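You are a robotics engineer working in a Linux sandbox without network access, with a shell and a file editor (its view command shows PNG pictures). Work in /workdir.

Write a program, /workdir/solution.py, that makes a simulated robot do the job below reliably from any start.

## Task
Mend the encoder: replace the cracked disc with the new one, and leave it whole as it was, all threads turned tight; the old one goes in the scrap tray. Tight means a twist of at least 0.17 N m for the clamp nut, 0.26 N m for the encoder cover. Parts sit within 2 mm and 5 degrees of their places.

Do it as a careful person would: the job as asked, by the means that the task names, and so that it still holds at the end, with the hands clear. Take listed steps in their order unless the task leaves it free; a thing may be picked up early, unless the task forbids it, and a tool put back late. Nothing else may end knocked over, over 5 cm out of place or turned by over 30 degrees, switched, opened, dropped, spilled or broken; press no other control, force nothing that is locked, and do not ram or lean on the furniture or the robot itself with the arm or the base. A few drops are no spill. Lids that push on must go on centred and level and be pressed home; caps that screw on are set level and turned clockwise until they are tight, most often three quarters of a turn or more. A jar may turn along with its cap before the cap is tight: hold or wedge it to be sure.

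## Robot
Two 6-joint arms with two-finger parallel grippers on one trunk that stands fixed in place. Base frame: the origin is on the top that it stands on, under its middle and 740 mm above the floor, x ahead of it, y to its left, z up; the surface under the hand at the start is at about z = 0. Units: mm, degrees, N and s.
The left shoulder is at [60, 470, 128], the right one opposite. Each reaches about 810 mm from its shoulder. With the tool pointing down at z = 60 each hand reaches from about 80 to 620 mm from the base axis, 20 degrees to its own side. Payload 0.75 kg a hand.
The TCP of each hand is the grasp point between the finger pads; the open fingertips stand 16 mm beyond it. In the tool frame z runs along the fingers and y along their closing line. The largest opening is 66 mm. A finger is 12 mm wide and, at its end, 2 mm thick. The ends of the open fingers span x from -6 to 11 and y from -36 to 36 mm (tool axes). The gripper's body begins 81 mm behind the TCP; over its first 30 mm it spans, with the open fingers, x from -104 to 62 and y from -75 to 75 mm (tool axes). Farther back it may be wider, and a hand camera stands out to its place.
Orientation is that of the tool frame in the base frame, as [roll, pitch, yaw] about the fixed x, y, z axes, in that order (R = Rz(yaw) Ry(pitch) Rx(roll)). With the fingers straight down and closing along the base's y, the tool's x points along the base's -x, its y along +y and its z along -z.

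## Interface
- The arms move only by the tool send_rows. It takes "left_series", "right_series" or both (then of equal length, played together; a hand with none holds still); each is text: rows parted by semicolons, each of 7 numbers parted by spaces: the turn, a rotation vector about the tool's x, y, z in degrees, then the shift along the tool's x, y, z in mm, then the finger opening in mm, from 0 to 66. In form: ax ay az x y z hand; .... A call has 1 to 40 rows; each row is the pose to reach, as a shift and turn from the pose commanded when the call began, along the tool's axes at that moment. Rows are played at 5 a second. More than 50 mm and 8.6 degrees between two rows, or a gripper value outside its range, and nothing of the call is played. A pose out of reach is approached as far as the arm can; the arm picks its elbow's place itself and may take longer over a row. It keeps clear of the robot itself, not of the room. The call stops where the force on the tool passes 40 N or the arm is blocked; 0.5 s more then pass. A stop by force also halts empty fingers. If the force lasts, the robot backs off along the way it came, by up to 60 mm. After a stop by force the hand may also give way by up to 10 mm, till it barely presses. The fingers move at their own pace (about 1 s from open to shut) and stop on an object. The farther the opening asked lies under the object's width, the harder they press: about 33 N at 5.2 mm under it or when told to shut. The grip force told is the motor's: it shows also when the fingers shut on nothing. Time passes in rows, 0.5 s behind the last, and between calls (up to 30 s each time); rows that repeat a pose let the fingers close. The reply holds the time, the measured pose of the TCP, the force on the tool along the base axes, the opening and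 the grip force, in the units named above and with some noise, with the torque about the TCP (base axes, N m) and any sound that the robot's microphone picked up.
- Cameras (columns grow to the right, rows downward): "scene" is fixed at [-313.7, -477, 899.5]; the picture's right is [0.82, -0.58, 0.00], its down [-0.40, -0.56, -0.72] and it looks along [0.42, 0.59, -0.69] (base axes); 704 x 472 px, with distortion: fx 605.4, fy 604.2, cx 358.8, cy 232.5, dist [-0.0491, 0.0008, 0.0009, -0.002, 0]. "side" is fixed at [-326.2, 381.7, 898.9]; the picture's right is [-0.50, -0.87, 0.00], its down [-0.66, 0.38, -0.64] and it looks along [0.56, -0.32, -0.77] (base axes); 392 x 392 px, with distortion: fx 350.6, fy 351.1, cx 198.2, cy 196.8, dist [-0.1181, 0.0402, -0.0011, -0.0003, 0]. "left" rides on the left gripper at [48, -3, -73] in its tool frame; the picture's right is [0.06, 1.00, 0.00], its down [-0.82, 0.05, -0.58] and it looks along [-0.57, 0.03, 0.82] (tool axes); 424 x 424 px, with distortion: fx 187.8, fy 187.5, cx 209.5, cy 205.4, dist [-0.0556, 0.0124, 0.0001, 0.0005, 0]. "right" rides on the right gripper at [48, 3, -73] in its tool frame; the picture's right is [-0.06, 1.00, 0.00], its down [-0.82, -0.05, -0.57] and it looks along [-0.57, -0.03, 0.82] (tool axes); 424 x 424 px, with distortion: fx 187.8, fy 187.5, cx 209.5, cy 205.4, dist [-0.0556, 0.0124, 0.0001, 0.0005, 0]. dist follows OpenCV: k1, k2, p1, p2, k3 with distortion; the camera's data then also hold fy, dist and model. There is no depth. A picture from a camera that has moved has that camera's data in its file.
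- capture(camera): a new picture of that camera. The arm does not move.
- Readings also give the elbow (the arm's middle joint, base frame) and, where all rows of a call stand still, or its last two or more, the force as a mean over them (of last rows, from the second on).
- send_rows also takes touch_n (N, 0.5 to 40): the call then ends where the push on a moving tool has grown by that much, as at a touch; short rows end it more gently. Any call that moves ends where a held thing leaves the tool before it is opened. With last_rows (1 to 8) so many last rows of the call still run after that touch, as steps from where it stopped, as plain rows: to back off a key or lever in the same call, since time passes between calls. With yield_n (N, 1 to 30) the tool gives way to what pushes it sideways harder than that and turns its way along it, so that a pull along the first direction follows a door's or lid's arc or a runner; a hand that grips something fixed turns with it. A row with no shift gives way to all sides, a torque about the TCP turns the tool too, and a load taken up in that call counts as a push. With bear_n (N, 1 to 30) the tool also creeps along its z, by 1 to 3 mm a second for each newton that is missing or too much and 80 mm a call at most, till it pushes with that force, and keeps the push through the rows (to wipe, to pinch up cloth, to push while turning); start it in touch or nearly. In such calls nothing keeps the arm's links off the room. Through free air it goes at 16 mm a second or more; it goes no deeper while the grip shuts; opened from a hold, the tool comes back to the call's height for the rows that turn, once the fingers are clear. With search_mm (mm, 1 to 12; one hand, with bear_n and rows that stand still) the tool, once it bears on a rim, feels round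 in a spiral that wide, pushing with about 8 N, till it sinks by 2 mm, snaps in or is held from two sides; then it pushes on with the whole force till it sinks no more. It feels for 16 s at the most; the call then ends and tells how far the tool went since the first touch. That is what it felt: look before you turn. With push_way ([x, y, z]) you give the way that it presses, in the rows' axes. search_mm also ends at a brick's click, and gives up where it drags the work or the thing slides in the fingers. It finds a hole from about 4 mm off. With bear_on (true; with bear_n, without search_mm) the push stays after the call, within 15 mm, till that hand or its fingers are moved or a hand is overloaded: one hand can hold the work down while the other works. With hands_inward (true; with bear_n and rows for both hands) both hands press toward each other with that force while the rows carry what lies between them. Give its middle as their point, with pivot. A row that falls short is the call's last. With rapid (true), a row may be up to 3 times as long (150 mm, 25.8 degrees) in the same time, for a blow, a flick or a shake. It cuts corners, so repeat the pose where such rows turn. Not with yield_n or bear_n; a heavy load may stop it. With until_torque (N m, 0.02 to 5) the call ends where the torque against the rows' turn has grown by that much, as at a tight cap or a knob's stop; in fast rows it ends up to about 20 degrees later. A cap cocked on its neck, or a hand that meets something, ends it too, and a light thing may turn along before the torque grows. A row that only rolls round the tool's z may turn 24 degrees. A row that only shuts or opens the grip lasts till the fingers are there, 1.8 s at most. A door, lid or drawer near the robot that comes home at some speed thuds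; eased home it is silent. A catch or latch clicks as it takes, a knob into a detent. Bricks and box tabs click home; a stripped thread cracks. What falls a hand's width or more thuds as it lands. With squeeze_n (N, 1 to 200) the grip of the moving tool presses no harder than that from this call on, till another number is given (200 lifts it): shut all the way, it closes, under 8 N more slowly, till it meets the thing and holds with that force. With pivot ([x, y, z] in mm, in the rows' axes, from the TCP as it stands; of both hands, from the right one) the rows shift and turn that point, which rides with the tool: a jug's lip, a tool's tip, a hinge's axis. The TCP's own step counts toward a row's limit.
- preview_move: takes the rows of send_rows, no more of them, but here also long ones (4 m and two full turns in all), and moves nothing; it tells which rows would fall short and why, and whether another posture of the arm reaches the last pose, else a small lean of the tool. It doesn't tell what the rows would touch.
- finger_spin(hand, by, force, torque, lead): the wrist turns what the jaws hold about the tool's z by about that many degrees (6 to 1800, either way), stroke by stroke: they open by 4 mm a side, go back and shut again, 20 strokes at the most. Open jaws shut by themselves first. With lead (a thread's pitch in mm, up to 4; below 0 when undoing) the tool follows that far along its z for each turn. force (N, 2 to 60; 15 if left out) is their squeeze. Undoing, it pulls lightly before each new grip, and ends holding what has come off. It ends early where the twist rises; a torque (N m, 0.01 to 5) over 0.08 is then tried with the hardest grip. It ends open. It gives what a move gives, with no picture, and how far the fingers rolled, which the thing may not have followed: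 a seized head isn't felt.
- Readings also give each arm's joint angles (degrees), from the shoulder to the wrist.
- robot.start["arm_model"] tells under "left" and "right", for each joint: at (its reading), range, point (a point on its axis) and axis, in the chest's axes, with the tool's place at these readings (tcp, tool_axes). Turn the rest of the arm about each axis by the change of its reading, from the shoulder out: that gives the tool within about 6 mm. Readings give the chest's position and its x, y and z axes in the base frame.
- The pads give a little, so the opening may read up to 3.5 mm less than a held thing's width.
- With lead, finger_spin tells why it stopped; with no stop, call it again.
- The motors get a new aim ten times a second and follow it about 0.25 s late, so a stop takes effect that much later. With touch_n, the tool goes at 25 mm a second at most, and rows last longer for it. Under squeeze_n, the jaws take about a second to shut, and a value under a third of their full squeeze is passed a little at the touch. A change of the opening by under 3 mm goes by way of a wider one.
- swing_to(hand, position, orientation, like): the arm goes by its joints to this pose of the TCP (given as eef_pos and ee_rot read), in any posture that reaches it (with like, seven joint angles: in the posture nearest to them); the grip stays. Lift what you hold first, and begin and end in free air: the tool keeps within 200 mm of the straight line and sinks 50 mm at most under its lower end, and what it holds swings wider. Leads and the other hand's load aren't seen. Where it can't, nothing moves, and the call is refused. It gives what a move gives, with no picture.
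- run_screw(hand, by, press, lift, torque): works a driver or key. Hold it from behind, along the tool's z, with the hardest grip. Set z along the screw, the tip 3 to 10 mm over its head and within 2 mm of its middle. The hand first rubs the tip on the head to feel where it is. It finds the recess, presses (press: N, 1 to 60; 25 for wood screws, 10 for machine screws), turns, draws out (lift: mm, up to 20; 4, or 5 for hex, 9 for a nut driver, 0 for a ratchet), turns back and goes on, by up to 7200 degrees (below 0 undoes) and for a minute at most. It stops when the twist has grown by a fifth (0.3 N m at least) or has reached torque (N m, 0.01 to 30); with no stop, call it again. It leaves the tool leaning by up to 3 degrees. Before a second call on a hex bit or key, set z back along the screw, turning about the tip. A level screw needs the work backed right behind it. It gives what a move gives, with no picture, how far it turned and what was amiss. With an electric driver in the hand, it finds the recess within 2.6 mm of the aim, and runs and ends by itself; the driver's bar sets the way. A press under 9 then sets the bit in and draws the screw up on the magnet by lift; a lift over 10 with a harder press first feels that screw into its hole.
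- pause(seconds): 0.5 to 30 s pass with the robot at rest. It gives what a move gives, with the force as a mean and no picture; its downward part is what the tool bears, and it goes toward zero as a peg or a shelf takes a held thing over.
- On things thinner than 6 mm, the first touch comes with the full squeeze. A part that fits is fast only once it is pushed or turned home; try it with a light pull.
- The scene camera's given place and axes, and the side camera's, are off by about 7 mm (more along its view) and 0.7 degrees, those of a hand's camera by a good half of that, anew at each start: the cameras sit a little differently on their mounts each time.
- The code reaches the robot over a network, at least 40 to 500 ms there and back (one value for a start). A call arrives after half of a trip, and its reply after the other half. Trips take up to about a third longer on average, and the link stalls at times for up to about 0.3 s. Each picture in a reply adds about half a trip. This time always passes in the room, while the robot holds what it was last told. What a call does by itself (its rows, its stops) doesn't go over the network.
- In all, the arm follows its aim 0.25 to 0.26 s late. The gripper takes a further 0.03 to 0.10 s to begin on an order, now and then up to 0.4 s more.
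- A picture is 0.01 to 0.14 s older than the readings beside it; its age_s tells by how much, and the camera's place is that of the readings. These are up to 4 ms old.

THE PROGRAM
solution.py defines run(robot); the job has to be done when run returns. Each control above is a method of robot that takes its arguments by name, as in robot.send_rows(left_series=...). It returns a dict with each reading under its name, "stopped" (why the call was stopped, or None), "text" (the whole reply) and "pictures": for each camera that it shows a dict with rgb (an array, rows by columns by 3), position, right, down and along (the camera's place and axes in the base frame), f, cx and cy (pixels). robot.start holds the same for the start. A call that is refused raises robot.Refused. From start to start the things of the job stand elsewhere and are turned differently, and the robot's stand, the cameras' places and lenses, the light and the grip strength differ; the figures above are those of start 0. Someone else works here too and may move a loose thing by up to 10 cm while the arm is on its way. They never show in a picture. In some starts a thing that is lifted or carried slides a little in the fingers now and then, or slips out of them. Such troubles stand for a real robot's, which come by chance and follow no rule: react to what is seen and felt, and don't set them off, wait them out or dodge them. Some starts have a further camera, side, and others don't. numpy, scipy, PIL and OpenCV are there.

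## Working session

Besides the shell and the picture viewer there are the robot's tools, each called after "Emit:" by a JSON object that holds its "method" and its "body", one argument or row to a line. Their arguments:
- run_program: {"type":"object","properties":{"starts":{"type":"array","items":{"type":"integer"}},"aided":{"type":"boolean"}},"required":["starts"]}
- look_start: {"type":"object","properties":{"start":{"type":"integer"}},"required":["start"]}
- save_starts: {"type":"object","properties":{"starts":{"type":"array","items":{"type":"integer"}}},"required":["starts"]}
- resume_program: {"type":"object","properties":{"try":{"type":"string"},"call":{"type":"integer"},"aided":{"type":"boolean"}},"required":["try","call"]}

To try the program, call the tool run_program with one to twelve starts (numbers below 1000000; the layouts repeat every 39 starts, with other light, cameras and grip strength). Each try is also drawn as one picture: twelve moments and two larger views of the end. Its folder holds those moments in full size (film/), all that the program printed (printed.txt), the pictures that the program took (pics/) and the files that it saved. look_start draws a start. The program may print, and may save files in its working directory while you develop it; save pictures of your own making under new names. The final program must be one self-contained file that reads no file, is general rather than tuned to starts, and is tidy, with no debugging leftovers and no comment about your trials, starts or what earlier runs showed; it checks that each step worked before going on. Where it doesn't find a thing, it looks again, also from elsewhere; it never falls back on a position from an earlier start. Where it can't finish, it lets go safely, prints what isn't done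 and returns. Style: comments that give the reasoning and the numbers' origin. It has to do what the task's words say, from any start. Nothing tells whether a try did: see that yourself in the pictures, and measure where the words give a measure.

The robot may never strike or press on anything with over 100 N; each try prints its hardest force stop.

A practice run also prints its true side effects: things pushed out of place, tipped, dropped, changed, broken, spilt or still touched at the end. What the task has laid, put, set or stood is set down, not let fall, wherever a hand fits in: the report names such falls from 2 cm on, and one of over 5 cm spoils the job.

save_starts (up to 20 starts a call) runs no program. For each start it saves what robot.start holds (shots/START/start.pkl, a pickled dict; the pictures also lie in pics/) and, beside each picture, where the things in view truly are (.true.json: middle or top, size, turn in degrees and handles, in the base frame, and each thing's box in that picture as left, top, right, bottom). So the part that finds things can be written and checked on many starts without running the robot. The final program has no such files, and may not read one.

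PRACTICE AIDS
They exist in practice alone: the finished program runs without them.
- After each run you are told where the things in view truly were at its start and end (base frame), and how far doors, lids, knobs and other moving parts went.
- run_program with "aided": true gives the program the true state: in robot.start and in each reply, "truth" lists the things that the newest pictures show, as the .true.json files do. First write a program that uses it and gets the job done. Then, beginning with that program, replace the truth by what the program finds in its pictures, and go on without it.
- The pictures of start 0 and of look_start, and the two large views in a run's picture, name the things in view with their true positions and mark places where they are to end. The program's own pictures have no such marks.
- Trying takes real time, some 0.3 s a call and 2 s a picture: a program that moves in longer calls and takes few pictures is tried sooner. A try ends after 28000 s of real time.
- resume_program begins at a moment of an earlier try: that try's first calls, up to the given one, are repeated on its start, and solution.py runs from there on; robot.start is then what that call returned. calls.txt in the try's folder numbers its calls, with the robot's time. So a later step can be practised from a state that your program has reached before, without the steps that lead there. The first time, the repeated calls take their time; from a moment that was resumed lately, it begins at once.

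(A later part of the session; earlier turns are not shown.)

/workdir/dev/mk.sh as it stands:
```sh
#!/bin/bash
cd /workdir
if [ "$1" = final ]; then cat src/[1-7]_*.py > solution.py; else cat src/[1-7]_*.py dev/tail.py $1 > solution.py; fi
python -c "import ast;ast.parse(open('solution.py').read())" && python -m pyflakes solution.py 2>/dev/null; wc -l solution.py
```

```bash
cd /workdir; cat src/7_job.py
```

```text
# --------------------------------------------------------------------- job

STROKE = 300      # of the wrist's 350 degrees
TRAY_REACH = 566  # the tool still points down there when a disc is over the rim


def raised(tool, by):
    """The tool drawn back along its fingers."""
    return tool @ shift(z=-by)


class Job:
    def __init__(self, robot):
        self.robot = robot
        self.arm = Arm(robot)
        self.scene = Scene(self.arm)
        self.last_roll = 0      # the roll of the wrist that was chosen last,
        self.failed_rolls = []  # and what that was at each mishap of the present step

    def tool_for(self, frame, roll, hold):
        """The tool's pose for a part at `frame` that is held as in `hold`."""
        # The part is round, so the tool may go round its axis, to the nearest to upright.
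        upright = self.scene.over(frame[:2, 3], 0, roll)
        return untwisted(frame, upright @ hold) @ inv(hold)

    def best_roll(self, part, frame, *holds):
        """A roll of the wrist that keeps the hand clear in these holds; None if none does."""
        tools = {roll: [self.tool_for(frame, roll, hold) for hold in holds]
                 for roll in range(-160, 161, 10)}
        gaps = {roll: min(self.scene.clearance(tool, part) for tool in tools[roll])
                for roll in tools}

        def cost(roll):
            # A gap of 12 mm is ample. Beyond that, the less roll the better, and
            # the more nearly level the two fingertips are.
            failures = sum(abs(roll - failed) < 25 for failed in self.failed_rolls)
            return (abs(roll) / 30 + 5 * failures - min(gaps[roll], 12)
                    + 20 * abs(tools[roll][0][2, 1]))

        for roll in sorted(tools, key=cost):
            if gaps[roll] > 0 and all(abs(tool[2, 1]) < 0.28  # the sine of 16 degrees
                                      and self.arm.reaches(raised(tool, HOVER), tool)
                                      for tool in tools[roll]):
                self.last_roll = roll
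                return roll
        return None

    def surround(self, part, roll, hold, see):
        """Bring the open fingers round a part, which `see` finds in a view."""
        arm = self.arm
        for _ in range(4):
            frame = see(arm.look(), part)
            goal = self.tool_for(frame, roll, hold)
            miss = (inv(goal) @ arm.tool)[:3, 3]
            if norm(miss) < 8:
                if tilt(frame) > 45:
                    # By a toppled part the tips may stand on the table already. Within
                    # 5 mm of it, they go no lower than they have felt their way.
                    room = (apply(goal, hand_points(arm.opening))[:, 2].min()
                            - part.shape.lowest(frame))
                    goal[2, 3] += np.clip(arm.tool[2, 3] + 1 - goal[2, 3], 0, max(0, 5 - room))
                return arm.move(goal, within=1.2)
            if norm(miss[:2]) > 3:  # line up above it first
                arm.move(raised(arm.tool, max(0, HOVER + miss[2])))
                arm.move(raised(goal, HOVER), within=2)
            if arm.lower(goal) and arm.tool[2, 3] - goal[2, 3] > 6:
                raise Trouble(f"the fingers met something on their way to the {part.name}")
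        raise Trouble(f"the hand doesn't settle round the {part.name}")

    def surround_fitted(self, part, roll):
        arm, scene = self.arm, self.scene
        goal = self.tool_for(scene.encoder @ shift(z=scene.fitted[part]), roll, nominal_hold(part))
        arm.open(part.opening)
        if norm(goal[:3, 3] - arm.tool[:3, 3]) > 8:
            arm.travel(raised(goal, HOVER))
        elif abs(roll - arm.roll_now) > 8:
            arm.roll(roll - arm.roll_now)
        self.surround(part, roll, nominal_hold(part), scene.see_fitted)

    def grip_fitted(self, part):
        try:
            self.arm.close_on(part)
        except Trouble:
            self.scene.lose(part)
            raise

    def lift(self, part, hold):
        """Draw the gripped part straight up, and see how it is held."""
        arm, scene = self.arm, self.scene
        clear = part.entry + 10 - scene.fitted[part] if part in scene.fitted else 25
        scene.in_hand = scene.gripped = hold
        scene.lying[part] = arm.tool @ scene.in_hand
        scene.fitted.pop(part, None)
        if arm.go(shift(z=clear) @ arm.tool, pace=8):
            raise Trouble(f"the {part.name} caught on something")
        arm.move(arm.overhead(arm.tool))
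        scene.see_held(arm.look())

    def comes_free(self, part):
        """Whether a gripped part is at the end of its thread, and follows a light pull."""
        arm = self.arm
        if self.scene.fitted[part] < part.loose - 1:
            return False
        before = arm.tool
        arm.go(raised(before, 5), pace=4)  # the soft arm makes about 12 N of that
        if arm.tool[2, 3] - before[2, 3] > 2:
            return True
        arm.go(raised(arm.tool, -4), pace=4)
        return False

    def unscrew(self, part):
        """Turn a part off its thread, and end holding it."""
        arm, scene = self.arm, self.scene
        rise = part.pitch * STROKE / 360
        for stroke in range(int((part.loose - part.seat) / rise) + 5):
            self.surround_fitted(part, -STROKE / 2)
            self.grip_fitted(part)
            if stroke == 0 and self.comes_free(part):  # it may have only slid on
                return
            arm.roll(STROKE, rise)
            scene.fitted[part] = min(scene.fitted[part] + rise, part.loose)
            if self.comes_free(part):
                return
        raise Trouble(f"the {part.name} doesn't come off its thread")

    def pick_up(self, part, holds):
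        """Take a part from the table, in the first of these holds that has room."""
        arm, scene = self.arm, self.scene
        for hold in holds:
            roll = self.best_roll(part, scene.lying[part], hold)
            if roll is not None:
                arm.travel(raised(self.tool_for(scene.lying[part], roll, hold), HOVER))
                self.surround(part, roll, hold, scene.see_lying)
                arm.close_on(part)
                return self.lift(part, hold)
        self.drag(part)
        raise Trouble(f"the {part.name} had to be drawn into the open")

    def drag(self, part):
        """Draw a part 40 mm toward a free place, with the shut fingertips pressed on its rim."""
        arm, scene = self.arm, self.scene
        frame = scene.lying[part]
        radius, *ends = max(part.shape.solids)
        rim = np.array([apply(frame @ turn(z=angle), (radius - 4, 0, z))
                        for z in ends for angle in range(0, 360, 15)])
        ways = sorted((place - frame[:2, 3] for place in scene.free_places(part)), key=norm)
        arm.open(0)
        for way, lean in product(unit(np.array(ways[:4])), (0, 12, -12, 24, -24)):
            # A high point on the leading side, so that the part is pulled and not pushed.
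            point = shift(*rim[(rim @ (*way, 3)).argmax()])
            hold = shift(PAD_MIDDLE, 0, TIP) @ turn(y=lean) @ FLIP
            roll = self.best_roll(part, point, hold)
            if roll is not None:
                break
        else:
            raise Trouble(f"the hand can't get at the {part.name}")
        tool = self.tool_for(point, roll, hold)
        arm.open(part.opening)
        arm.travel(raised(tool, HOVER))
        tool = shift(*(scene.see_lying(arm.look(), part) - frame)[:3, 3]) @ tool
        arm.open(0)
        arm.move(raised(tool, 12), within=1.5)
        arm.lower(tool, beyond=5)
        arm.go(raised(arm.tool, -1.5))  # the soft arm makes about 8 N of that
        arm.go(shift(*40 * way) @ arm.tool, pace=4, bear_n=6)
        arm.go(raised(arm.tool, HOVER), pace=15)
        scene.lying[part] = shift(*40 * way) @ scene.lying[part]

    def turn_up(self, part):
        """Turn a toppled part back: the hand leans one way to take it, the other to set it down."""
        # Where it lies low it is gripped near the tips, for these must stay off the table.
        waist = apply(self.scene.lying[part], (0, 0, part.waist))[2] - self.scene.table
        out = shift(PAD_MIDDLE, 0, np.clip(17 - waist, 0, 9))
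        # Beyond these swings the cover's skirt is in the way, or the nut can't be laid down.
        most = 90 if part is COVER else 135
        self.pick_up(part, [out @ swung(part, nominal_hold(part), way * swing)
                            for swing in range(30, most + 1, 15) for way in (-1, 1)])
        self.set_aside(part)

    def gather(self, part):
        """Take a loose part by its usual grip. If it has toppled, stand it up first."""
        # A leaning disc needs a leaning hand, or else one that grips it askew.
        holds = [swung(part, nominal_hold(part), swing) for swing in (0, -7, 7, -14, 14)]
        for _ in range(6):
            try:
                if tilt(self.scene.lying[part]) < 45:
                    return self.pick_up(part, holds)
                self.turn_up(part)
            except Misjudged:
                self.back_off()  # and plan anew, by the close look
                self.arm.open(part.opening)
        raise Trouble(f"the {part.name} doesn't come to stand upright")

    def fetch(self, part):
        """Get a part into the hand, from the encoder or from the table."""
        arm, scene = self.arm, self.scene
        if arm.holding is part:
            return
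        if part not in scene.fitted:
            arm.open(part.opening)
            scene.find(part)
        if part not in scene.fitted:  # the search may have found it back on the axis
            return self.gather(part)
        if part.threaded:
            self.unscrew(part)
        else:
            self.surround_fitted(part, 0)
            self.grip_fitted(part)
        self.lift(part, nominal_hold(part))

    def let_go(self, part):
        """Open, and draw back far enough to see the part whole."""
        self.arm.open(part.opening)
        self.arm.go(raised(self.arm.tool, HOVER), pace=15)

    def set_down(self, part, frame, roll, rest=0):
        """Lower the held part till it stands at this pose, or `rest` degrees short of it."""
        arm, scene = self.arm, self.scene
        floor = part.shape.lowest(frame)

        def goal():
            tool = self.tool_for(frame, roll, swung(part, scene.in_hand, -rest))
            return shift(z=floor - part.shape.lowest(tool @ scene.in_hand)) @ tool

        arm.travel(shift(z=HOVER) @ goal())
        scene.see_held(arm.look())
        arm.move(shift(z=HOVER) @ goal(), within=3)
        arm.lower(goal(), beyond=15)  # the table's height is known to 6 mm or so
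        if arm.tool[2, 3] - goal()[2, 3] > 10:
            scene.see_held(arm.look())
        if arm.tool[2, 3] - goal()[2, 3] > 10:
            scene.bare &= norm(GRID - frame[:2, 3], axis=2) > part.radius
            raise Trouble(f"something lies where the {part.name} was to go")
        standing = arm.tool @ scene.in_hand
        scene.lying[part] = standing if abs(rest) > 45 else shift(*standing[:2, 3], floor)
        self.let_go(part)
        scene.see_lying(arm.look(), part)

    def set_aside(self, part):
        """Set the held part on a free place, as nearly upright as the hand can lean."""
        scene = self.scene
        swing = swing_of(scene.in_hand)
        way, places = np.sign(swing), scene.free_places(part)
        # The cover rights itself from up to 58 degrees, the nut from 30. Failing that, the
        # nut is laid on its side, so that the hand can take it again from the other side.
        # The last resort is to let go of the part as it hangs.
        most = min(abs(swing), 40 if part is COVER else 16)
        sideways = [90, 105] * (part is NUT)
        for rest in [*np.arange(0, most + 1, 8), *sideways, abs(swing)]:
            holds = [swung(part, scene.in_hand, -way * rest)]
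            if rest in sideways:
                holds.append(swung(part, scene.in_hand, -swing - way * 40))
            # If the tips stand out below the part, it is they that meet the table.
            tips = apply(inv(holds[0]), FINGER)[:, 2].min()
            for place in places:
                frame = shift(*place, scene.table - min(tips, 0))
                roll = self.best_roll(part, frame, *holds)
                if roll is not None:
                    return self.set_down(part, frame, roll, way * rest)
        raise Trouble(f"there is no room for the {part.name}")

    def put_on(self, part):
        """Bring the held part over the encoder's axis, slide it down and let go."""
        arm, scene = self.arm, self.scene
        roll = STROKE / 2 if part.threaded else 0

        def tool_at(height):
            return self.tool_for(scene.encoder @ shift(z=height), roll, scene.in_hand)

        def see_foot():
            """Where the part's foot is on the encoder, with both seen in one picture."""
            view = arm.look()
            scene.see_encoder(view)
            seen = scene.see_held(view)
            return (inv(scene.encoder) @ arm.tool @ scene.in_hand)[:3, 3], seen

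        def slid_on():
            # On the shaft's tip the nut stands 4 mm too high, and would fall off.
            foot, _ = see_foot()
            return foot[2] < part.loose + 2.2 and norm(foot[:2]) < 2

        if scene.held_loosely():
            raise Trouble(f"the {part.name} has slid in the fingers")
        arm.travel(tool_at(part.entry + HOVER))
        for gap, within in (HOVER, 4), (15, 2), (5, 0.8):
            for _ in range(4):
                arm.move(tool_at(part.entry + gap), within)
                foot, seen = see_foot()
                if scene.held_loosely():
                    raise Trouble(f"the {part.name} has slid in the fingers")
                if seen and norm(foot[:2]) < within + 0.3:
                    break
            if norm(foot[:2]) > within + 2 or not seen:
                raise Trouble(f"the {part.name} doesn't line up with the encoder")
        arm.lower(tool_at(part.loose), beyond=5)
        if not slid_on():  # it stands on an edge, or jams
            arm.feel_down()
            if not slid_on():
                raise Trouble(f"the {part.name} didn't slide on")
        scene.fitted[part] = part.loose
        del scene.lying[part]
        arm.open(part.opening)

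    def screw_home(self, part):
        """Run a part down its thread until it meets its seat."""
        arm, scene = self.arm, self.scene
        sink, binding = part.pitch * STROKE / 360, 0
        for _ in range(int((part.loose - part.seat) / sink) + 6):
            self.surround_fitted(part, STROKE / 2)
            self.grip_fitted(part)
            # Aiming 3 mm too low pushes with 7 N, so that the thread catches.
            push = 3 if scene.fitted[part] > part.loose - 1.5 else 0
            reply = arm.roll(-STROKE, -sink - push, until_torque=0.15)
            # Running free, thread and wrist together show 0.12 N m at most.
            resisted = reply["stopped"] or reply["left_moment"][2] > 0.18
            if resisted and scene.fitted[part] - sink < part.seat + 0.8:
                return
            scene.fitted[part] = max(scene.fitted[part] - sink, part.seat)
            binding = binding + 1 if resisted else 0
            if binding > 1:
                break
        self.unscrew(part)
        self.lift(part, nominal_hold(part))
        raise Trouble(f"the {part.name} doesn't run down its thread")

    def tighten(self, part):
        """Turn a seated part on in small steps; returns the twist reached (N m)."""
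        arm = self.arm

        def step():
            return arm.roll(-4, rest=3)["left_moment"][2]

        # The wrist's friction shows as a torque too: measure it with open fingers.
        self.surround_fitted(part, 90)
        friction = np.mean([step() for _ in range(4)][1:])
        self.grip_fitted(part)
        # Single readings scatter by 0.04 N m, hence the mean of three. The aim is half
        # as much again as the mark; the pads creep on the nut, so that takes many steps.
        twists, reached = [], 0.0
        while len(twists) < 20 and reached < 1.5 * part.tight:
            twists.append(step() - friction)
            reached = max(reached, sum(twists[-3:]) / 3)
        return reached

    # The steps. Each can be begun again after a mishap.

    def get_ready(self):
        arm = self.arm
        park_right_arm(self.robot)
        arm.move(shift(z=max(0, LOOKOUT_HEIGHT - arm.tool[2, 3])) @ arm.tool)
        for tool in self.scene.lookouts():
            arm.travel(tool)
            if arm.find_mount():
                return self.scene.survey()
        raise Trouble("the hand camera doesn't show the fingers")

    def take_off(self, part):
        self.fetch(part)
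        self.set_aside(part)

    def scrap(self, part):
        arm, scene = self.arm, self.scene
        self.fetch(part)
        scene.find_tray()
        # The disc has 22 mm of room or more each way, so it may stop 15 mm short
        # of the tray's middle. Beyond that, the tool leans out to reach.
        out = scene.tray - arm.base
        place = scene.tray - unit(out) * np.clip(norm(out) - TRAY_REACH, 0, 15)
        for lean in 0, 8, 16, 24:
            frame = (shift(*place, scene.table + 4 + part.radius * np.sin(np.radians(lean)))
                     @ turn(*lean * np.cross((*unit(out), 0), (0, 0, 1))))
            roll = self.best_roll(part, frame, scene.in_hand)
            if roll is not None:
                break
        else:
            raise Trouble("the hand can't get into the tray")
        self.set_down(part, frame, roll)
        # The tray is loose too, so it is looked at again. Its floor leaves the disc
        # 32 by 22 mm of room each way; 8 more allow for the error of two fits.
        tray = scene.see_tray(arm.look())
        if tray is None:
            tray = scene.find_tray()
        if (abs((inv(tray) @ scene.lying[part])[:2, 3]) > (40, 30)).any():
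            raise Trouble(f"the {part.name} isn't in the tray")

    def fit(self, part):
        arm, scene = self.arm, self.scene
        if part not in scene.fitted:
            self.fetch(part)
            self.put_on(part)
        if part.threaded:
            self.screw_home(part)
            twist = self.tighten(part)
            print(f"The {part.name} is turned to {twist:.2f} N m.")
            if twist < part.tight:
                raise Trouble(f"the {part.name} isn't tight")
        # With the open fingers still round the part, its height shows to 0.5 mm.
        arm.open(part.opening)
        for _ in range(4):
            if scene.measure_height(arm.look(), part, FAIR_MATCH):
                break
            arm.roll(-np.copysign(70, arm.roll_now))  # glare goes with the way of looking
        else:
            scene.lose(part)
            raise Trouble(f"the {part.name} doesn't show on the encoder")
        if not -3 < scene.fitted[part] - part.seat < 1.8:  # heights tend to show too low
            self.fetch(part)
            raise Trouble(f"the {part.name} wasn't on its seat")
        self.let_go(part)

    def back_off(self):
        """Get clear above the work; only a part that is off the encoder stays held."""
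        arm = self.arm
        if arm.push > 12:  # a tip that bears on something would dig in as it opens
            arm.go(shift(z=4) @ arm.tool)
        if arm.holding is None or arm.holding in self.scene.fitted:
            arm.open(max(arm.opening, min(arm.width + 16, 66)))
        if arm.tool[2, 3] < TRAVEL_HEIGHT - 10:
            above = shift(z=HOVER) @ arm.tool
            if arm.solve(above) is not None:  # at full stretch it can only rise by drawing in
                arm.go(above, pace=15)
            arm.go(arm.overhead(arm.tool))

    def attempt(self, step, *parts):
        """Try a step a few times, getting clear after each mishap; True if it worked."""
        self.failed_rolls = []
        for number in range(8):
            try:
                if number:
                    self.back_off()
                if self.arm.holding and (number % 2 == 0 or self.scene.held_loosely()):
                    self.set_aside(self.arm.holding)  # a new grip may do better
                step(*parts)
                return True
            except (Trouble, self.robot.Refused) as trouble:
                print(f"Mishap: {trouble}.")
                self.failed_rolls.append(self.last_roll)
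        return False

    def withdraw(self):
        """End with an empty hand, well above the work."""
        self.back_off()
        if self.arm.holding:
            self.set_aside(self.arm.holding)
        self.arm.travel(self.scene.lookouts()[0])


def run(robot):
    job = Job(robot)
    steps = [("find the things", job.get_ready),
             ("take off the cover", job.take_off, COVER),
             ("take off the clamp nut", job.take_off, NUT),
             ("scrap the old disc", job.scrap, OLD_DISC),
             ("fit the new disc", job.fit, NEW_DISC),
             ("screw on the clamp nut", job.fit, NUT),
             ("screw on the cover", job.fit, COVER)]
    while steps and job.attempt(*steps[0][1:]):
        del steps[0]
    if not job.attempt(job.withdraw):
        steps.append(("get the hand clear",))
    print(f"Not done: {', '.join(step[0] for step in steps)}." if steps else "Done.")
```

```bash
cd /workdir; cat dev/res.py; cat dev/x_res.py; cat dev/tail.py; cat dev/show.py; cat dev/tight.py | head -60; ls runs/063_start531/pics | grep png | tail -14 | tr '\n' ' '; echo; ls runs/063_start529/pics | grep png | tail -16 | tr '\n' ' '; echo; tail -75 runs/063_start529/calls.txt | awk '{printf "%s:%s%s ", $1,$2,substr($4,1,1)}'
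```

```text
"""res.py 'RUN:CALL:python statements using job' ... : build a solution that goes on from whichever snapshot fits"""
import sys,pickle,base64,zlib,subprocess
S=[]
for arg in sys.argv[1:]:
    run,call,body=arg.split(':',2)
    D=pickle.load(open(f'/workdir/runs/{run}/dbg.pkl','rb'))
    if int(call) not in D['snap']: sys.exit(run+str(sorted(D['snap'])))
    S.append((D['snap'][int(call)],body))
b=base64.b64encode(zlib.compress(pickle.dumps(S))).decode()
open('/workdir/dev/x_res.py','w').write(f'''
import base64, zlib
def _run(robot):
    q = np.array(robot._r.pause(seconds=0.5)["left_joint angles"])[JOINTS]
    state, body = min(pickle.loads(zlib.decompress(base64.b64decode("{b}"))), key=lambda s: norm(s[0][0]['joints'] - q))
    job = _restore(robot, state); arm, scene = job.arm, job.scene
    _JOB.append(job)
    exec(body, globals(), locals())
''')
subprocess.run(['/workdir/dev/mk.sh','dev/x_res.py'])

import base64, zlib
def _run(robot):
    q = np.array(robot._r.pause(seconds=0.5)["left_joint angles"])[JOINTS]
    state, body = min(pickle.loads(zlib.decompress(base64.b64decode("eJzNnHt4FdW1wOfkJJkAMSc8VGxDJrlaQQUN4iNVZB/EGi2KCtVWq01CSCQakpAEDRAyEyMEJDahHFu1SkCtra2v+323lVqbmRA0tnovUG611kpOCCWCtpkQNBMymX33Y94z5+S0n3/c+YMzZ8/aa/32Wvu55gQh+YnDNzPkui+yKTKnNbW6/KGqutpI6zmV69ZUr7+0sKSqpvTSNesq6sqLa2qK10da0wtrSkuqKmvrataV1EV2RlpTiGSkla1cRUV2RpYymyNLAisjLZHlkTlLA0tTlwa3RFantqasqltfXYorJZXlR7Ztpc+DrYGFkWXLln0boov8s5Spi6zctqR9Ab6Gbw2X4esHm8KU9Dth//IiWr7gFvp96yb6PHtj+Omn0HX3A/T7Dx+icp816vVqwvjxU1NrqVy5QOWOr6Vy59fS7zduCEcQVmtycX1pbWR1yuo03MzVk52NnIawGd9LFvOYs1cu/P1R8N2W+S9WySeA8SRW+W1rUt7c9+tPxUVHPt1R8VEfeD+rfd6P1h8WR0r/U7io8yiIvnz9x92DJ0Ak8N6sgpeWiKKYnT48rx1ctPrCB8dObBavPDL/Px7RBgHBTq0oX1Ne5w+eRMGLiNVoqaR/6v65h34X7tC/M/QzXBb2lQ8b8oWe59R/K4trS30wkjYTiEx3cEml9LLymtq6wgeqyiv920Ar531+x97szZ8tppE8b460+TNUcPad4Y0zXi3o2/ACeKH6uskfLvh+mHz2L6bKJ1Pl1VW+XMlLk6l7hMySHQXj2qA4V9n58uy2b4BnTu6quOfsdpEYO7SWNFf42Z63lp1JDT4OB8HVZzZMu7ZmMyAtuao2XJnxYn7k7Hbwhtj/yuNrN4P/mnLNsseQPvL8rjrDvTEuWY/jhD54Z81lG7/338vD3z3WXn/rxbnh5Ibf7PjikbvCh1/LnX08milN+tYzrz+88NvhojXqh2/eeUIkatmqsrLa0rh69320tF589Z3Oo0n3fLy58ClQfV7TPccPHRZ/Njr22vz2jPDq/JUbhDkfiGu5gsNLXhmiuCm1FcUlD8bRWrayJats1/tg6y1nTv6o6QOw99opP0+b92cRx/GOvZ2g+4s597bte1sU7jmePVi/h9JOrquqWFW4pmpdZV3ciIFBrWPdwVfBnq5rz3ss+6S46MDKDcGSo+LnfV+m75l7U1je07bpgqFBwKZeffJXf/wF2D51xYUFtz8HmEVVVWMCKxXWvJv7G/4u8dnzs5/Mqjgqzj0UmH7zxSfBdyY9lXb55cu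lhCKWMjHnvVsf7Nu26FXwi4GCPVz4pPhZSvKjf19wVPzB0q6Ff33phvDG6enHf4o4o1PD4+80/xw8veKjB6Zf/Dw4Z/neWbk/nC4dO+sfX3tuX4144KUv9//puqNi1zlfnH7s2yfB1pEMmDctQU62qrq0srzy/sjSb7SmPFy+qm51pCB8PemcZa3J1etq0XdDUyu7GkUACy9bh9eNlNq64spVcdv40rcq9kvjg6A8mHNjw9hPzFluVtLclW9PLg3r5aIhZzzf/pB8KGNPkWd0QHINgoFHClaM5IyLibWxtLKkalVpTVzSMzfP7m1F8+aHl3/9my9M3gl2ZMye+7fv3i9e/Un+B29cXBq+hv9l3aLJO8WBNe9kP4Hkpr+09JL9N14PLtp1JGlaU1H4rct//eLOivvBrRuXvrVxW1h8OufInBFEevudScojOz5OkLSitLisojR+v3nstS9+IiGC7E+2XTKldwdwKNq9NqyXi4ac09IKj08Ngn/Jp8l1eNWPPaETWamcGhPukWjzStBmodw3EM56xbRetM5cPWp8ZulbWxeib6HWpHXz7fuKBr99xfWtC4lKDk54qUiMn1hMZpjAxFJQYhg2AbEE0MYSQzuQEJqWGFpHQmgqnxDaMEwIrTcxNJgQGsH7fxpQmBAafjwxmjKSEFpfb0JoIT4RNOW6hNCkhxNB04iWCdH+grVMiKYVdUyM1guHBJ6iBePa3BLU0UKxZQahOpPX0bjYYjyUS8YoWpwWIImu/vspWpwWiBCmNvVStNjOHUdQXJCnaLFbgKeNhrN0NBBLSkN6uuQ3KBoTUxke6S09HRQttnORGQ2kQooWswWj6Pl16nQdjXM/TtU52iDsHj94QEfj7SIyXbrwLZqqVP74PkDRHM7VqBQp68f//HSrH5quDLdKwzBaI+uHJlEx/GwICbHjKtBL7WK6TVKGGoDisx1StDR7CxRdDKlQUBdigBbS0XJ9bOKGdkMoMOMyGKNoA3YxxmyByiHVbL90dS8dBoM2KVUXQ5aiWBnXsrUD9SZ3J5IttBCu05h1Ayo97e5EFprMQykjqORjB7a7O5GF1ox8Ux+KRpFXtLCrE1loqAFRVl7fLCBjQ260qIkmI8083JeOu8X7bjTBRGuBchBqadWoC2h5LjTNREOBRHaUXAkZG3VPHoqJNoTuAYz2oPbCA+7eYaKNtEEBmWteiHvcQnfHNdD4Z3gV0WjpeEEedc9rBlpA7cd+hspsFZUOhF0d10BjBzhcg4924NLrYqFxs8gtTMKF46djodUPkIGkEs8PtMdC6wa4owQV4vnOWGip6aQHhPpwoToaC21mLqkA2nDhyP5YaEUt+C6wizzsYGKhPUJ2hsnXkkLPcDfQkqdTtcRpw0Ox0DLvJR/EabDj0Vhoi4toKIjNxsxYaKzeS3DhkBLLa8lZVJoUtvWh23N90aqTLJsAoxXaxSRdrFiybMoaRnO0wEDbYrPZjdFS7FLGCE2dST5I59BCHjRj8khbST6IIYWgAT+03Hfxv3S8dWE038kj0EI+OFLGyuEYk0cq9Rotm9XljruBNrPadBqMDjzqjruBtlgynQabd2W64+4IKHWamlUfdsXdQGOyTKdBebgvPhq12T0YE40EVLfTpsVEa7FsQk6NhUa9RhWo/GhcNN3tMjwWF01/0g0PxkXTy1jPpshEmyWYNGh9jIsG9KqcZ1NkoOXazMhk8nIYNSLVYqsf5SUbqB0tKcvWtCZaOWAttuYwqNat4PkvqFe2PGJHwzbxlllj9cpf96A1z6SVZbLQ65U5j9eyquleBntLNpIFppjptbVRXKjR/UCDXgrcaEU9Gm5/lDySjMq3iU60YDOnsPQr9odReRfvRMtI56PA3MazRrtyXWj58yF+ToOvpqMSdMsksy60aI8SonMmaoeChkGQRCHbgybx5hYSTx7p9ihYaI1BDWBl2DQeoXnE5T0utLx9IYnHd5gGL1SEJsQ50ALRHqYxoBh+R2somaiTs3gHGts8MygHcdtIF0Noafg+bT6VMhaN7PQ8TiLQOKzjhtcuKKBixqJRn1ek1wjZ2sUEOqhYVHdHtKtHKSK3wNauwBbe0YJQc1DsImQBu8tzvuZ0Lp8egulhwx1mR21f7WhBUM3jlQsZwx0mWm6/owWc3A376L3d5cktrCMGsDuoAwXtaJkzOLsY4grBTtOmicaEgWkUKGjvl8f30Rq8w2vWoCd7EnkAkr0HtWkO7wtch7lutAiYITDRwu2uo1AIyoppk+y2cDuDAueQQtvSnqhpE6Ndj5Wlus6ZMtSg1U6MNgMpS37dg6aHgzfQ8tHo5iQPGrRsEr0z0YBpdJ3SyDHDtEm8FjpXCCpuNB4GzHhSr6XifaoLrUuffygKRtvNot4puNBSYVs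+FgMGWkAKou2zG42F3YJpk+z+BNSJVY/X5EzuL4ZNctiTkIjsOtt2I2UAFuk2MRqPj32S69gdgniWHBegiYY/NdexW72M6h+x0KhxpzJZhLaoyEZvElxoEtJvNV3SHaO53AGDUAlbTbcGF++QQrv9bgtDNVrgTlbIQLPtvQw0xZ2FkKASaPGgSe4sRBBKiyxaA81tE6ExqkmL0ZKIbVfvkIFSIJtlsq5NcNuU+OhCqypGQyuS5sl8BOF2PTojOloe77Wpclq+Pgh6KVoy7gnuEMj8aJji4GyLTMYUL3vyRV1wpd4lfqqj1TMZmZ58ETsuUIdqVSO0rynMWZI7BCqHj4u47mhHB+1r2kzGkwiS+Xd1m0cbeDoMPDsjjDY+R6/7VJ8+DCTGm3xihwS9nfe36JkiifH4VuWe120qzwA9iSV400Vy46fUJn+02EhiMd4kW9fQbsKrwG2skcTySYs17xdIaZd2wblGEqvIk+/SsicTExqrvM4Z+TUZuMXk+iuIAiV0aoT35tcUntVwxb7oQfJEBn844MmvBWHTML1r6QoTh0vaIuDNr6n6BKpxaB5DSrUgzhg5d7nm8RLZbsggPkLbsS536k/OIVIsWgqiShaxGeVw0tGJtr+NzJ8sWvia++qJGYbH+SYnGgfIQtGIhk/o7d3YDNp8d7izkqrukjR8DpwWxjaH4LDmRhseJAmdPrQjiGq36H3h96NuNOJG1FuQ/mYlU6X1Bwc8aHh1YiGD0eQlMi4aU9FScdqJxpNuh2duBUgsmbB44icH2hBZ6kKwGafNmpI584ETrYekAkLaZQhNE2wPXGgknpyCTzTqTOuBy2v8USLWj9HkHOuBG40EFKdNolCS+FhodK1u5HBCTLKNbReaRMQUgNOgFozmQmskUsFoB+qHarIJM+pCo3sk9hEUVF6eZJYPuNCozYxJ+BSFOqNxdTCOCYGj/XvmbKhNgYJpRWtg7JOtWk/FigaR16CVvhh3JueHolSsGR/LVMvIiOSY+HoE2tAQ9pr9cqJl0x1O8vlQ8xw7bV6rpjYzQ1ABdjHG6TVJH8mAnBid2mxouhTjQht3BjRdl2LxiLBdroDm6WIitJZZfLkmD8lUJsdB69aVcXhEuBpqQ0ujXsNRcXgtBhrZDMdEO6WjBeOjvacrC5HNcEy0uYxgtCAe2uuM0YJ4XjPQAuSlQUw03WsBNr7XMpgcLJbOxQ9oPtWWHx9N1odB3wQBpS3A+7l4XgtRZalcfK/RyYNBB+F4AR3ST4RDE6DROSbYMwEabUFoAjQgEO/mx0eTkXIkFpjIa2hJzkTqJ/IaXd35idCIPwKKHxpnQyP+4KJ+aDy9RZNPFz3gQT80ffpTkNYMIhbC7ydCkHei6dNfE8OpV9B3CngYgPFePzSVlzn5Y1zAaSSg9ndSFlo/eBd09+C3VxAWYLQGw+iYHe1ptBEPieT2Hey1sWE/NBVGw9oVvG4famCwzQ9tACpLFOJbVsHbOYg2Mz5oAI624FY2MjlBZLp//cd+XkMrySnc1RYG6I8x2gZ8vTYAOyTwCQ4qCbEGOm1iFlqHeu7WTVFMIHEiRrOH1ETTCqPcfI0hccfB7IcFfmhjcG9Dj3K+xKjpRHvbpsLLfNC6tUnD3OCgEBolX7Xrfm3GwI4GlKuPAWs+U+CHNjYTTYVDXLsNpv8Vfp+lzYY2pC2xibW9DdP02wM2tMEvp45ylpQGtr84XTfP2dDE9xfst4xARWuc/HOdi7d5jX+0zf6atX9807RC6ouADW20MT/ffihp+yJ6E72Lsja0YTWAk5rG9U8wIryGb3pxZsJCO6BymTZle+GRc2lLcNLE6mto62pfAfrhkdn4Uyb7NhMNnSMftbljrA1+Sm66cdLXNgx6lTybsn9y4yRoaFOMX6GaaKO93Xabe/lhMkQVILD2YTCspdvaqfXBt2m5itVYI7S/z751GWuBU3WnBduITd2lfUdsDUBoWhW9Y7KBmTjFtRxHUbTj1G8YezbLdSE0vXNKLE3C+f/mogXSzqExPF0LfX+xgDbDlEUO6Xk/zk9M4TV606TgzFQMNGtbh/Cr+ZhoJonAsF0xf0yhGiQIH7K+P6Yg4DoJAuPoewNftC79EwmE5AnRsPtnxUbTdBIM9fDEaAKy9gxBA3HQsLVU4jX/X6roJDiY3yRovr9UMbxGnrNmfs19naZouDMCNTbaIfohYWVybDQ6L2tEy4Ro6hgeebHRDK/RKrHRBk02FPLYaGQJpSMgEBMN4n2FkUcPRWOhqdUNITOjv56JhaY0hgJGgjxJiIkW5ZqjPHIaKwWiRYwLTTP7py1TfJDy2cQEZlyXFwJqiL4O0fP8NjRErOh3OQxooh6mUnY09E3fcChpyAtEAW2FHQ2/4NJnVCVVf3BaV2Y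bLajdwQ6djWUKxiwwx6kWVzJIm+gvmcKMB+2gvdn9Y5YvnGiCZySaJm1oqtM7ol3KvuP0BC5sifEOm4655KAlZZVrLu+YHnOW2xcHU7sXTfLG17qsYnd8JZuUMznj6Hp2Zc5Uvb3ryXYxF5qtBfYGWF5zL2+aXcrymuL8av42xIUWdTnXLmWxAMGJpjrEXLUtNLvT3F5zxde8nCktd3zNCziNWF8dTrOhCY6vTpsWiyugjkAZLN1w7LTTHQ4po7xJDUoOm06nETehnQEjBXbHsRkgsDghSd4HWzajHjSBkXuQhE+zHWj0LtXhW6c7SJqY3uGXlpZvnS0IGM4PResdXc0pxtIGQJr6s42CM240/R1bv+z7ywoDzXiR1SU7ZnOHWAD7h9jUliiOicjRi9hxc4VogY7FzeFd7oBqOCEQ9f1JJEXjZV1slG2GsbSR1Y0Wn0oDMcVYRBrowK+FXDtd56jKwpVYcsza734NaEfDAebIZuld165MsKFpmOAU0SOEYoqxuAulMmzQ56Wizaaewshgoecdq727nUtbHWzBuXkYU0wHyMKvYt3vAS2poPmzBeh5Y2sTS7MFI+pqqHOaMfwHpWsTEhMOOMVkPzEOet62+YmBcbdY1Neo6t4i+Yu53+w6Z2fTIVG3NsFHLOh4WxBTjPO8qoc+Ukyhp7f5agMet2k+UgxUc1wNVX3F3P3DV1sAdrW5xHwjP57qQvM3emwmTESbd6Md9RXzbLT9+lHAei0ST1uqd6PtJ5bvPQNIPjZtb2yMS/CKseSvMiYUy/Y5d/ih+Zw7fMR80Hz7kRfNL6Q+R2E/sSlesTM+YsAr5tdBvFJ+kfc7rX3qFfM7rflo43zEJK8Yn5CY70HSq8wvgeDj3QRbkBia73nTK+XXgn8fDSSE5pt28SpL0GvcV4mWoNe+WjQ+IbQE+5pfpHzQ/Gx60XxtetH82umD5mfTB81PmRfNtxP92177akeonz+8aL7+8Er5+cMHzc8fCU6mPmh+/qD/r0NZeV1d6arIpkhrSsV6/Jf1+O/q0ypLH85ZVV5bEvfPwG8obPlt5Mwg2HXR8oHN8lxx55s33bFn13PiP95+dOOTmbeHb9x94mjV4nniIvirfSVwEHC5HR8+qW0VazdMPvTjogfCdyz+4E+7dz0H7szZ/+YubSt4ZceCBmV0EPz1zyumPz9vLLE/A08pqXpogj+sV1/40wwV2X//ZXbDzXWfdH75Ibfomy8Xitvf3CsXZa0Nf+/etjWfZR7pvG/HPL4Hyc198ArmqqmN4t3XbHi+4IL68PXXDP8y/+VCUHLq2CRUDtqvYiLdSO5maSx40dO9ICHOSSUVxWuqcyrXxf/T+mUnFjx7BuluGiiqeb5sVef+B957/0T7SvHJkHbkf2aUh7tPXn3s9sl3dP517kcQ/zcEGeLWqY2fK51b/tYvPNNcFX75V/+L5UHKqcLvNXyuLJp3zllEX+rylVcefuuDxFjTqipWTRz+w3vfunu+NgimHa7afMlVF4KPXnwv8+9NTwD+kuxnt32+OjyUO7r9HXAh+PG6Za3/RHKnLvicG9raLi686e7ui4e+I/3hxIwTx5qeEI/cGFmBygF32ZTj3PgguOSPq7hjd/0uofCva2Xvrymvri6N/59AGFX8VaWFXapF9t4ZCy58cc9bbkm9fKEhRz6EK8NuOV+vsuWVhasn+u8qOp8IH8Jx7Sx84d5Lz9vf+dnlv1185d3Xiszy2etnf+OcsHb+43vHN/9uUcPvUo4/CwfF7r1TAl8/0AyYaMefFxc9B8ofe/zUDUg+csuesa8daBa/ddeNb2C5yrJ9t+3/4xUJka7bEmm98vsPVK28tBjNDWuq6+bg+9qSmuLquTm33XJD4Q03r1hyUU5ZVU0OepBTXplz5cVY/L77IlsixZf+H0itq5Q="))),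 key=lambda s: norm(s[0][0]['joints'] - q))
    job = _restore(robot, state); arm, scene = job.arm, job.scene
    _JOB.append(job)
    exec(body, globals(), locals())


# ======================= development tail =======================
import os, pickle, sys, time, traceback
np.set_printoptions(precision=2, suppress=True, linewidth=220)
_LOG = []
_N = dict(call=0, pic=0, t=0.0)
_TRUTH = {}
_JOB = []
def log(*a):
    _LOG.append(' '.join(str(x) for x in a))
_names = {id(HOUSING): 'HOUS', id(COVER_SHAPE): 'COVER', id(NUT_SHAPE): 'NUT', id(NEW_DISC_SHAPE): 'DISC', id(OLD_DISC_SHAPE): 'OLD', id(CLOSED_ENCODER): 'CLOSED', id(TRAY): 'TRAY'}
_locate = locate
_FITS = []
def locate(view, shape, guesses, span, doubt, axes=np.eye(3), covered_by=()):
    frame, match = _locate(view, shape, guesses, span, doubt, axes, covered_by)
    name = _names.get(id(shape)) or {NUT_SHAPE.rings: 'NUT', COVER_SHAPE.rings: 'COVER', NEW_DISC_SHAPE.rings: 'DISC', OLD_DISC_SHAPE.rings: 'OLD'}.get(shape.rings, 'FING')
    log(f"   fit p{_N['pic']} {sys._getframe(1).f_code.co_name} {name} m={match:.2f} at", frame[:3, 3], 'd', (frame[:3, 3] - guesses[0][:3, 3]) @ axes, 'rot', rotvec(frame[:3, :3] @ guesses[0][:3, :3].T) @ axes, f'tilt {tilt(frame):.1f}')
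    try:
        e, px, _ = seen_edges(view, shape, frame, covered_by, 4)
        px = px[sample(view.open, px) > .5]
        _FITS.append(dict(pic=view.number if hasattr(view, 'number') else _N['pic'], name=name, match=match, px=px, frame=frame, cam=view.pose.copy(), who=sys._getframe(1).f_code.co_name, guess=guesses[0]))
    except Exception as ex:
        pass
    return frame, match
_look = Arm.look
def look(self):
    v = _look(self); v.number = _N['pic']
    _VIEWS[_N['pic']] = dict(pose=v.pose.copy(), tool=self.tool, width=self.width, joints=self.joints)
    return v
_VIEWS = {}
_PICS = {}
Arm.look = look
class Spy:
    def __init__(s, robot):
        s._r = robot; s.start = robot.start; s.Refused = robot.Refused
    def __getattr__(s, name):
        f = getattr(s._r, name)
        def g(**kw):
            _N['call'] += 1
            r = f(**kw)
            who = '/'.join(sys._getframe(k).f_code.co_name for k in (4, 3, 2) if k < len(traceback.extract_stack()))
            t = r.get('truth')
            if t:
                for x in (t['things'] if isinstance(t, dict) else t):
                    if any(k in x['name'] for k in ('disc', 'clamp nut', 'encoder cover', 'scrap tray')) and 'centre' in x and (x['name'] not in _TRUTH or norm(np.subtract(x['centre'], _TRUTH[x['name']]['centre'])) > .9 or x['yaw'] != _TRUTH[x['name']]['yaw']):
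                        log('   truth', x['name'], x.get('centre'), 'tilt', x.get('tilt'), 'yaw', x.get('yaw'))
                    _TRUTH[x['name']] = x
            if name == 'capture':
                _N['pic'] += 1
                _PICS[_N['pic']] = r['pictures'][kw['camera']]
            elif name == 'preview_move':
                if 'fall short' in r['text']: log(f"c{_N['call']} preview", r['text'][:160].replace('\n', ' '))
            else:
                _N['t'] = r.get('time')
                extra = [l for l in r['text'].split('\n') if not l.startswith(('left_', 'right_', 'chest', 'time', 'left joints allow', 'truth'))]
                ser = kw.get('left_series', '')
                log(f"c{_N['call']} t{r.get('time')} {who} n{ser.count(';') + 1} [{ser.split(';')[-1]}]", {k: v for k, v in kw.items() if 'series' not in k} or '', r.get('left_eef_pos'), 'q6', r['left_joint angles'][6], 'F', r.get('left_contact_force'), 'Mz', r['left_moment'][2], 'w', r.get('left_gripper_width'), r.get('left_gripper_force'), r.get('stopped') or '', [x[:150] for x in extra] or '')
            return r
        return g
_move = Arm.move
def move(self, goal, within=6.0):
    n = _N['call']; _move(self, goal, within)
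    m = inv(goal) @ self.tool
    if _N['call'] > n: log('      move miss', m[:3, 3], f'tilt {tilt(m):.2f} within', within)
Arm.move = move
_PARTS = {p.name: p for p in (COVER, NUT, OLD_DISC, NEW_DISC)}
_SNAP = {}
def _snap(job):
    import copy
    a = {k: v for k, v in job.arm.__dict__.items() if k != 'robot'}; a['holding'] = a['holding'] and a['holding'].name
    s = {k: v for k, v in job.scene.__dict__.items() if k != 'arm'}
    for k in 'fitted', 'lying': s[k] = {p.name: v for p, v in s[k].items()}
    s['bare'] = None if s['bare'] is None else np.packbits(s['bare'])
    _SNAP[_N['call']] = copy.deepcopy((a, s))
def _restore(robot, state):
    a, s = state; job = Job.__new__(Job); job.robot = robot; job.failed_rolls = []; job.last_roll = 0
    job.arm = Arm.__new__(Arm); job.arm.__dict__.update(a); job.arm.robot = robot; job.arm.push = 0; job.arm.holding = _PARTS.get(a['holding'])
    job.scene = Scene(job.arm); job.scene.__dict__.update(s)
    for k in 'fitted', 'lying': setattr(job.scene, k, {_PARTS[p]: v for p, v in s[k].items()})
    job.scene.bare = np.unpackbits(s['bare'])[:GRID[..., 0].size].reshape(GRID.shape[:2]).astype(bool)
    return job
for _k in ('drag', 'pick_up', 'turn_up', 'set_aside', 'fetch', 'set_down', 'put_on', 'screw_home', 'tighten', 'unscrew', 'lift', 'get_ready', 'scrap', 'back_off'):
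    def _wrap(k, f):
        def g(self, *a):
            log(f'=== {k}', *[x.name if isinstance(x, Part) else (x[:3, 3] if isinstance(x, np.ndarray) else '' if isinstance(x, list) else x) for x in a], f"(call {_N['call']})")
            if not _JOB: _JOB.append(self)
            _snap(self)
            return f(self, *a)
        return g
    if hasattr(Job, _k): setattr(Job, _k, _wrap(_k, getattr(Job, _k)))
_sf = Scene.measure_height
def measure_height(self, view, part, *a):
    r = _sf(self, view, part, *a); log(f'      height {part.name} {self.fitted[part]:.2f}', r); return r
Scene.measure_height = measure_height
_sh = Scene.see_held
def see_held(self, view, *a):
    n, k = len(_LOG), len(_FITS); r = _sh(self, view, *a)
    fs = _FITS[k:]; ms = ' '.join(f"{f['match']:.2f}" for f in fs); del _LOG[n:]
    if fs: _FITS[k:] = [min(fs, key=lambda f: norm(f['frame'] - self.arm.tool @ self.in_hand))]
    log(f"      in hand p{_N['pic']} {self.arm.holding.name}", r, self.in_hand[:3, 3], rotvec(untwisted(self.in_hand @ FLIP, np.eye(4))[:3, :3]), ms); return r
Scene.see_held = see_held
_sp = Scene.spot
def spot(self, view, part, *a):
    n, k = len(_LOG), len(_FITS); r = _sp(self, view, part, *a)
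    fs = sorted(_FITS[k:], key=lambda f: -f['match']); del _LOG[n:]; _FITS[k:] = fs[:2]
    log(f"   spot p{getattr(view, 'number', '?')} {part.name}", r[0] is not None and (f'{r[1]:.2f}', r[0][:3, 3], r[0][:3, 2]), [(round(f['match'], 2), int(tilt(f['frame'])), f['frame'][:2, 3].round()) for f in fs[:4]]); return r
Scene.spot = spot
_sl = Scene.see_lying
def see_lying(self, view, part):
    n, k = len(_LOG), len(_FITS)
    try:
        return _sl(self, view, part)
    finally:
        fs = sorted(_FITS[k + 1:], key=lambda f: -f['match']); del _LOG[n + 1:]; _FITS[k + 1:] = fs[:1]
        if fs: log('      others', [(round(f['match'], 2), int(tilt(f['frame'])), f['frame'][:2, 3].round()) for f in fs[:3]])
Scene.see_lying = see_lying
_sv = Scene.survey
def survey(self):
    _sv(self); log('   offsets', self.arm.offsets, 'stand', self.stand[:3, 3], 'leaflet', None if self.leaflet is None else (self.leaflet[:3, 3], heading(self.leaflet[:, 0])), 'tray', self.tray, 'carrier', self.carrier, 'lying', {p.name: f[:3, 3] for p, f in self.lying.items()})
Scene.survey = survey
_ft = Scene.find_tray
def find_tray(self):
    r = _ft(self); log('   tray', self.tray); return r
Scene.find_tray = find_tray
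_print = print
def print(*a):
    log('>>>', *a); _print(*a)
_run = run
def run(robot):
    t = time.process_time()
    try:
        _run(Spy(robot))
    except Exception:
        print(traceback.format_exc()[-900:])
    finally:
        _print('calls', _N['call'], 'pics', _N['pic'], 'time', _N['t'], 'cpu', round(time.process_time() - t))
        open('log.txt', 'w').write('\n'.join(_LOG) + '\n')
        j = _JOB[0] if _JOB else None
        pickle.dump(dict(snap=_SNAP, fits=_FITS, views=_VIEWS, pics=_PICS, start=robot.start, bare=j and j.scene.bare, mount=j and j.arm.mount, offsets=j and j.arm.offsets), open('dbg.pkl', 'wb'))
"""show.py RUN [-z zoom] [-b box] pics... : overlays of the fits"""
import sys,pickle,numpy as np,cv2,argparse
ap=argparse.ArgumentParser(); ap.add_argument('items',nargs='+'); ap.add_argument('-z',type=float,default=1.2); ap.add_argument('-b',type=int,default=0); ap.add_argument('-c',type=int,default=3); ap.add_argument('-n',action='store_true'); ap.add_argument('-f',default='')
a=ap.parse_args(); ims=[]
for it in a.items:
    if '_' in it: run=it; D=pickle.load(open(f'/workdir/runs/{run}/dbg.pkl','rb')); continue
    n=int(it); rgb=np.asarray(D['pics'][n]['rgb']).astype(np.uint8); im=cv2.resize(rgb,None,fx=a.z,fy=a.z,interpolation=cv2.INTER_CUBIC)
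    fits=[f for f in D['fits'] if f['pic']==n and a.f in f['name']]; lab=f'{run} p{n}'
    for k,f in enumerate(fits):
        col=[(0,255,0),(255,0,255),(0,255,255),(255,255,0)][k%4]; lab+=f" {f['name']}{f['match']:.2f}"
        if not a.n:
            for p in f['px']: cv2.circle(im,tuple(np.round(((p+.5)*a.z-.5)*4).astype(int).tolist()),4,col,-1,cv2.LINE_AA,2)
    if a.b:
        c=fits[-1]['px'].mean(0) if fits and len(fits[-1]['px']) else np.array([212,212]); c=np.clip(c,a.b/2,424-a.b/2); x,y=((c-a.b/2)*a.z).astype(int); im=im[y:y+int(a.b*a.z),x:x+int(a.b*a.z)].copy()
    cv2.putText(im,lab[:70],(3,14),0,0.45,(0,0,0),3); cv2.putText(im,lab[:70],(3,14),0,0.45,(255,255,0),1); ims.append(im)
h=max(i.shape[0] for i in ims); w=max(i.shape[1] for i in ims); c=min(a.c,len(ims))
W=np.zeros((h*((len(ims)+c-1)//c),w*c,3),np.uint8)
for k,i in enumerate(ims): W[k//c*h:k//c*h+i.shape[0],k%c*w:k%c*w+i.shape[1]]=i
cv2.imwrite('/tmp/m.png',W[...,::-1])
import sys,re
name=sys.argv[1]; tn={'nut':'clamp nut','cover':'encoder cover'}[name]; pn={'nut':'clamp nut','cover':'cover'}[name]
for r in sys.argv[2:]:
    out=[]; on=False
    for l in open(f'/workdir/runs/{r}/log.txt'):
        if l.startswith('=== screw_home '+pn): on=True
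        if not on: continue
        m=re.search(r'(step|close_on|screw_home/roll).* q6 (\S+) .*Mz (\S+) w',l)
        if m: out.append({'step':'','close_on':'C','screw_home/roll':f'R{m[2]}:'}[m[1]]+m[3]+('!' if 'stopped' in l else ''))
        m=re.search(r'truth '+tn+r' \[.*, (\S+)\].*yaw (\S+)',l)
        if m: out.append(f'[{float(m[2]):.0f}]')
        if 'turned to' in l: out.append(l.strip()[-10:]); break
    s=' '.join(out); print(r,s[-int(__import__('os').environ.get('W',260)):])
357_left.png 360_left.png 362_left.png 367_left.png 371_left.png 375_left.png 379_left.png 382_left.png 385_left.png 392_left.png 399_left.png 406_left.png 412_left.png 423_left.png 
349_left.png 353_left.png 355_left.png 359_left.png 363_left.png 367_left.png 371_left.png 375_left.png 378_left.png 384_left.png 390_left.png 423_left.png 425_left.png 434_left.png 441_left.png 451_left.png 
335:555.1s 336:556.3s 337:559.9s 338:560.0c 339:561.5s 340:566.7s 341:567.9s 342:571.1s 343:571.2c 344:572.7s 345:574.1s 346:575.5s 347:576.9s 348:578.5s 349:579.9s 350:581.3s 351:582.7s 352:584.1s 353:585.5s 354:586.9s 355:588.3s 356:589.7s 357:591.2s 358:592.6s 359:594.1s 360:595.5s 361:597.0s 362:598.4s 363:599.7s 364:601.1s 365:602.5s 366:603.9s 367:605.3s 368:606.7s 369:607.9s 370:610.0s 371:611.4s 372:612.4s 373:614.5s 374:616.0s 375:616.0c 376:620.5s 377:620.6c 378:621.9s 379:623.1s 380:624.3s 381:625.7s 382:632.5s 383:633.7s 384:637.3s 385:637.4c 386:638.7s 387:639.9s 388:641.3s 389:644.0s 390:645.2s 391:646.2s 392:646.3c 393:647.8s 394:649.2s 395:650.6s 396:652.0s 397:653.6s 398:655.0s 399:656.4s 400:657.8s 401:659.0s 402:659.1c 403:660.2s 404:662.2s 405:663.2s 406:665.2s 407:666.4s 408:667.8s 409:671.2s 
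```

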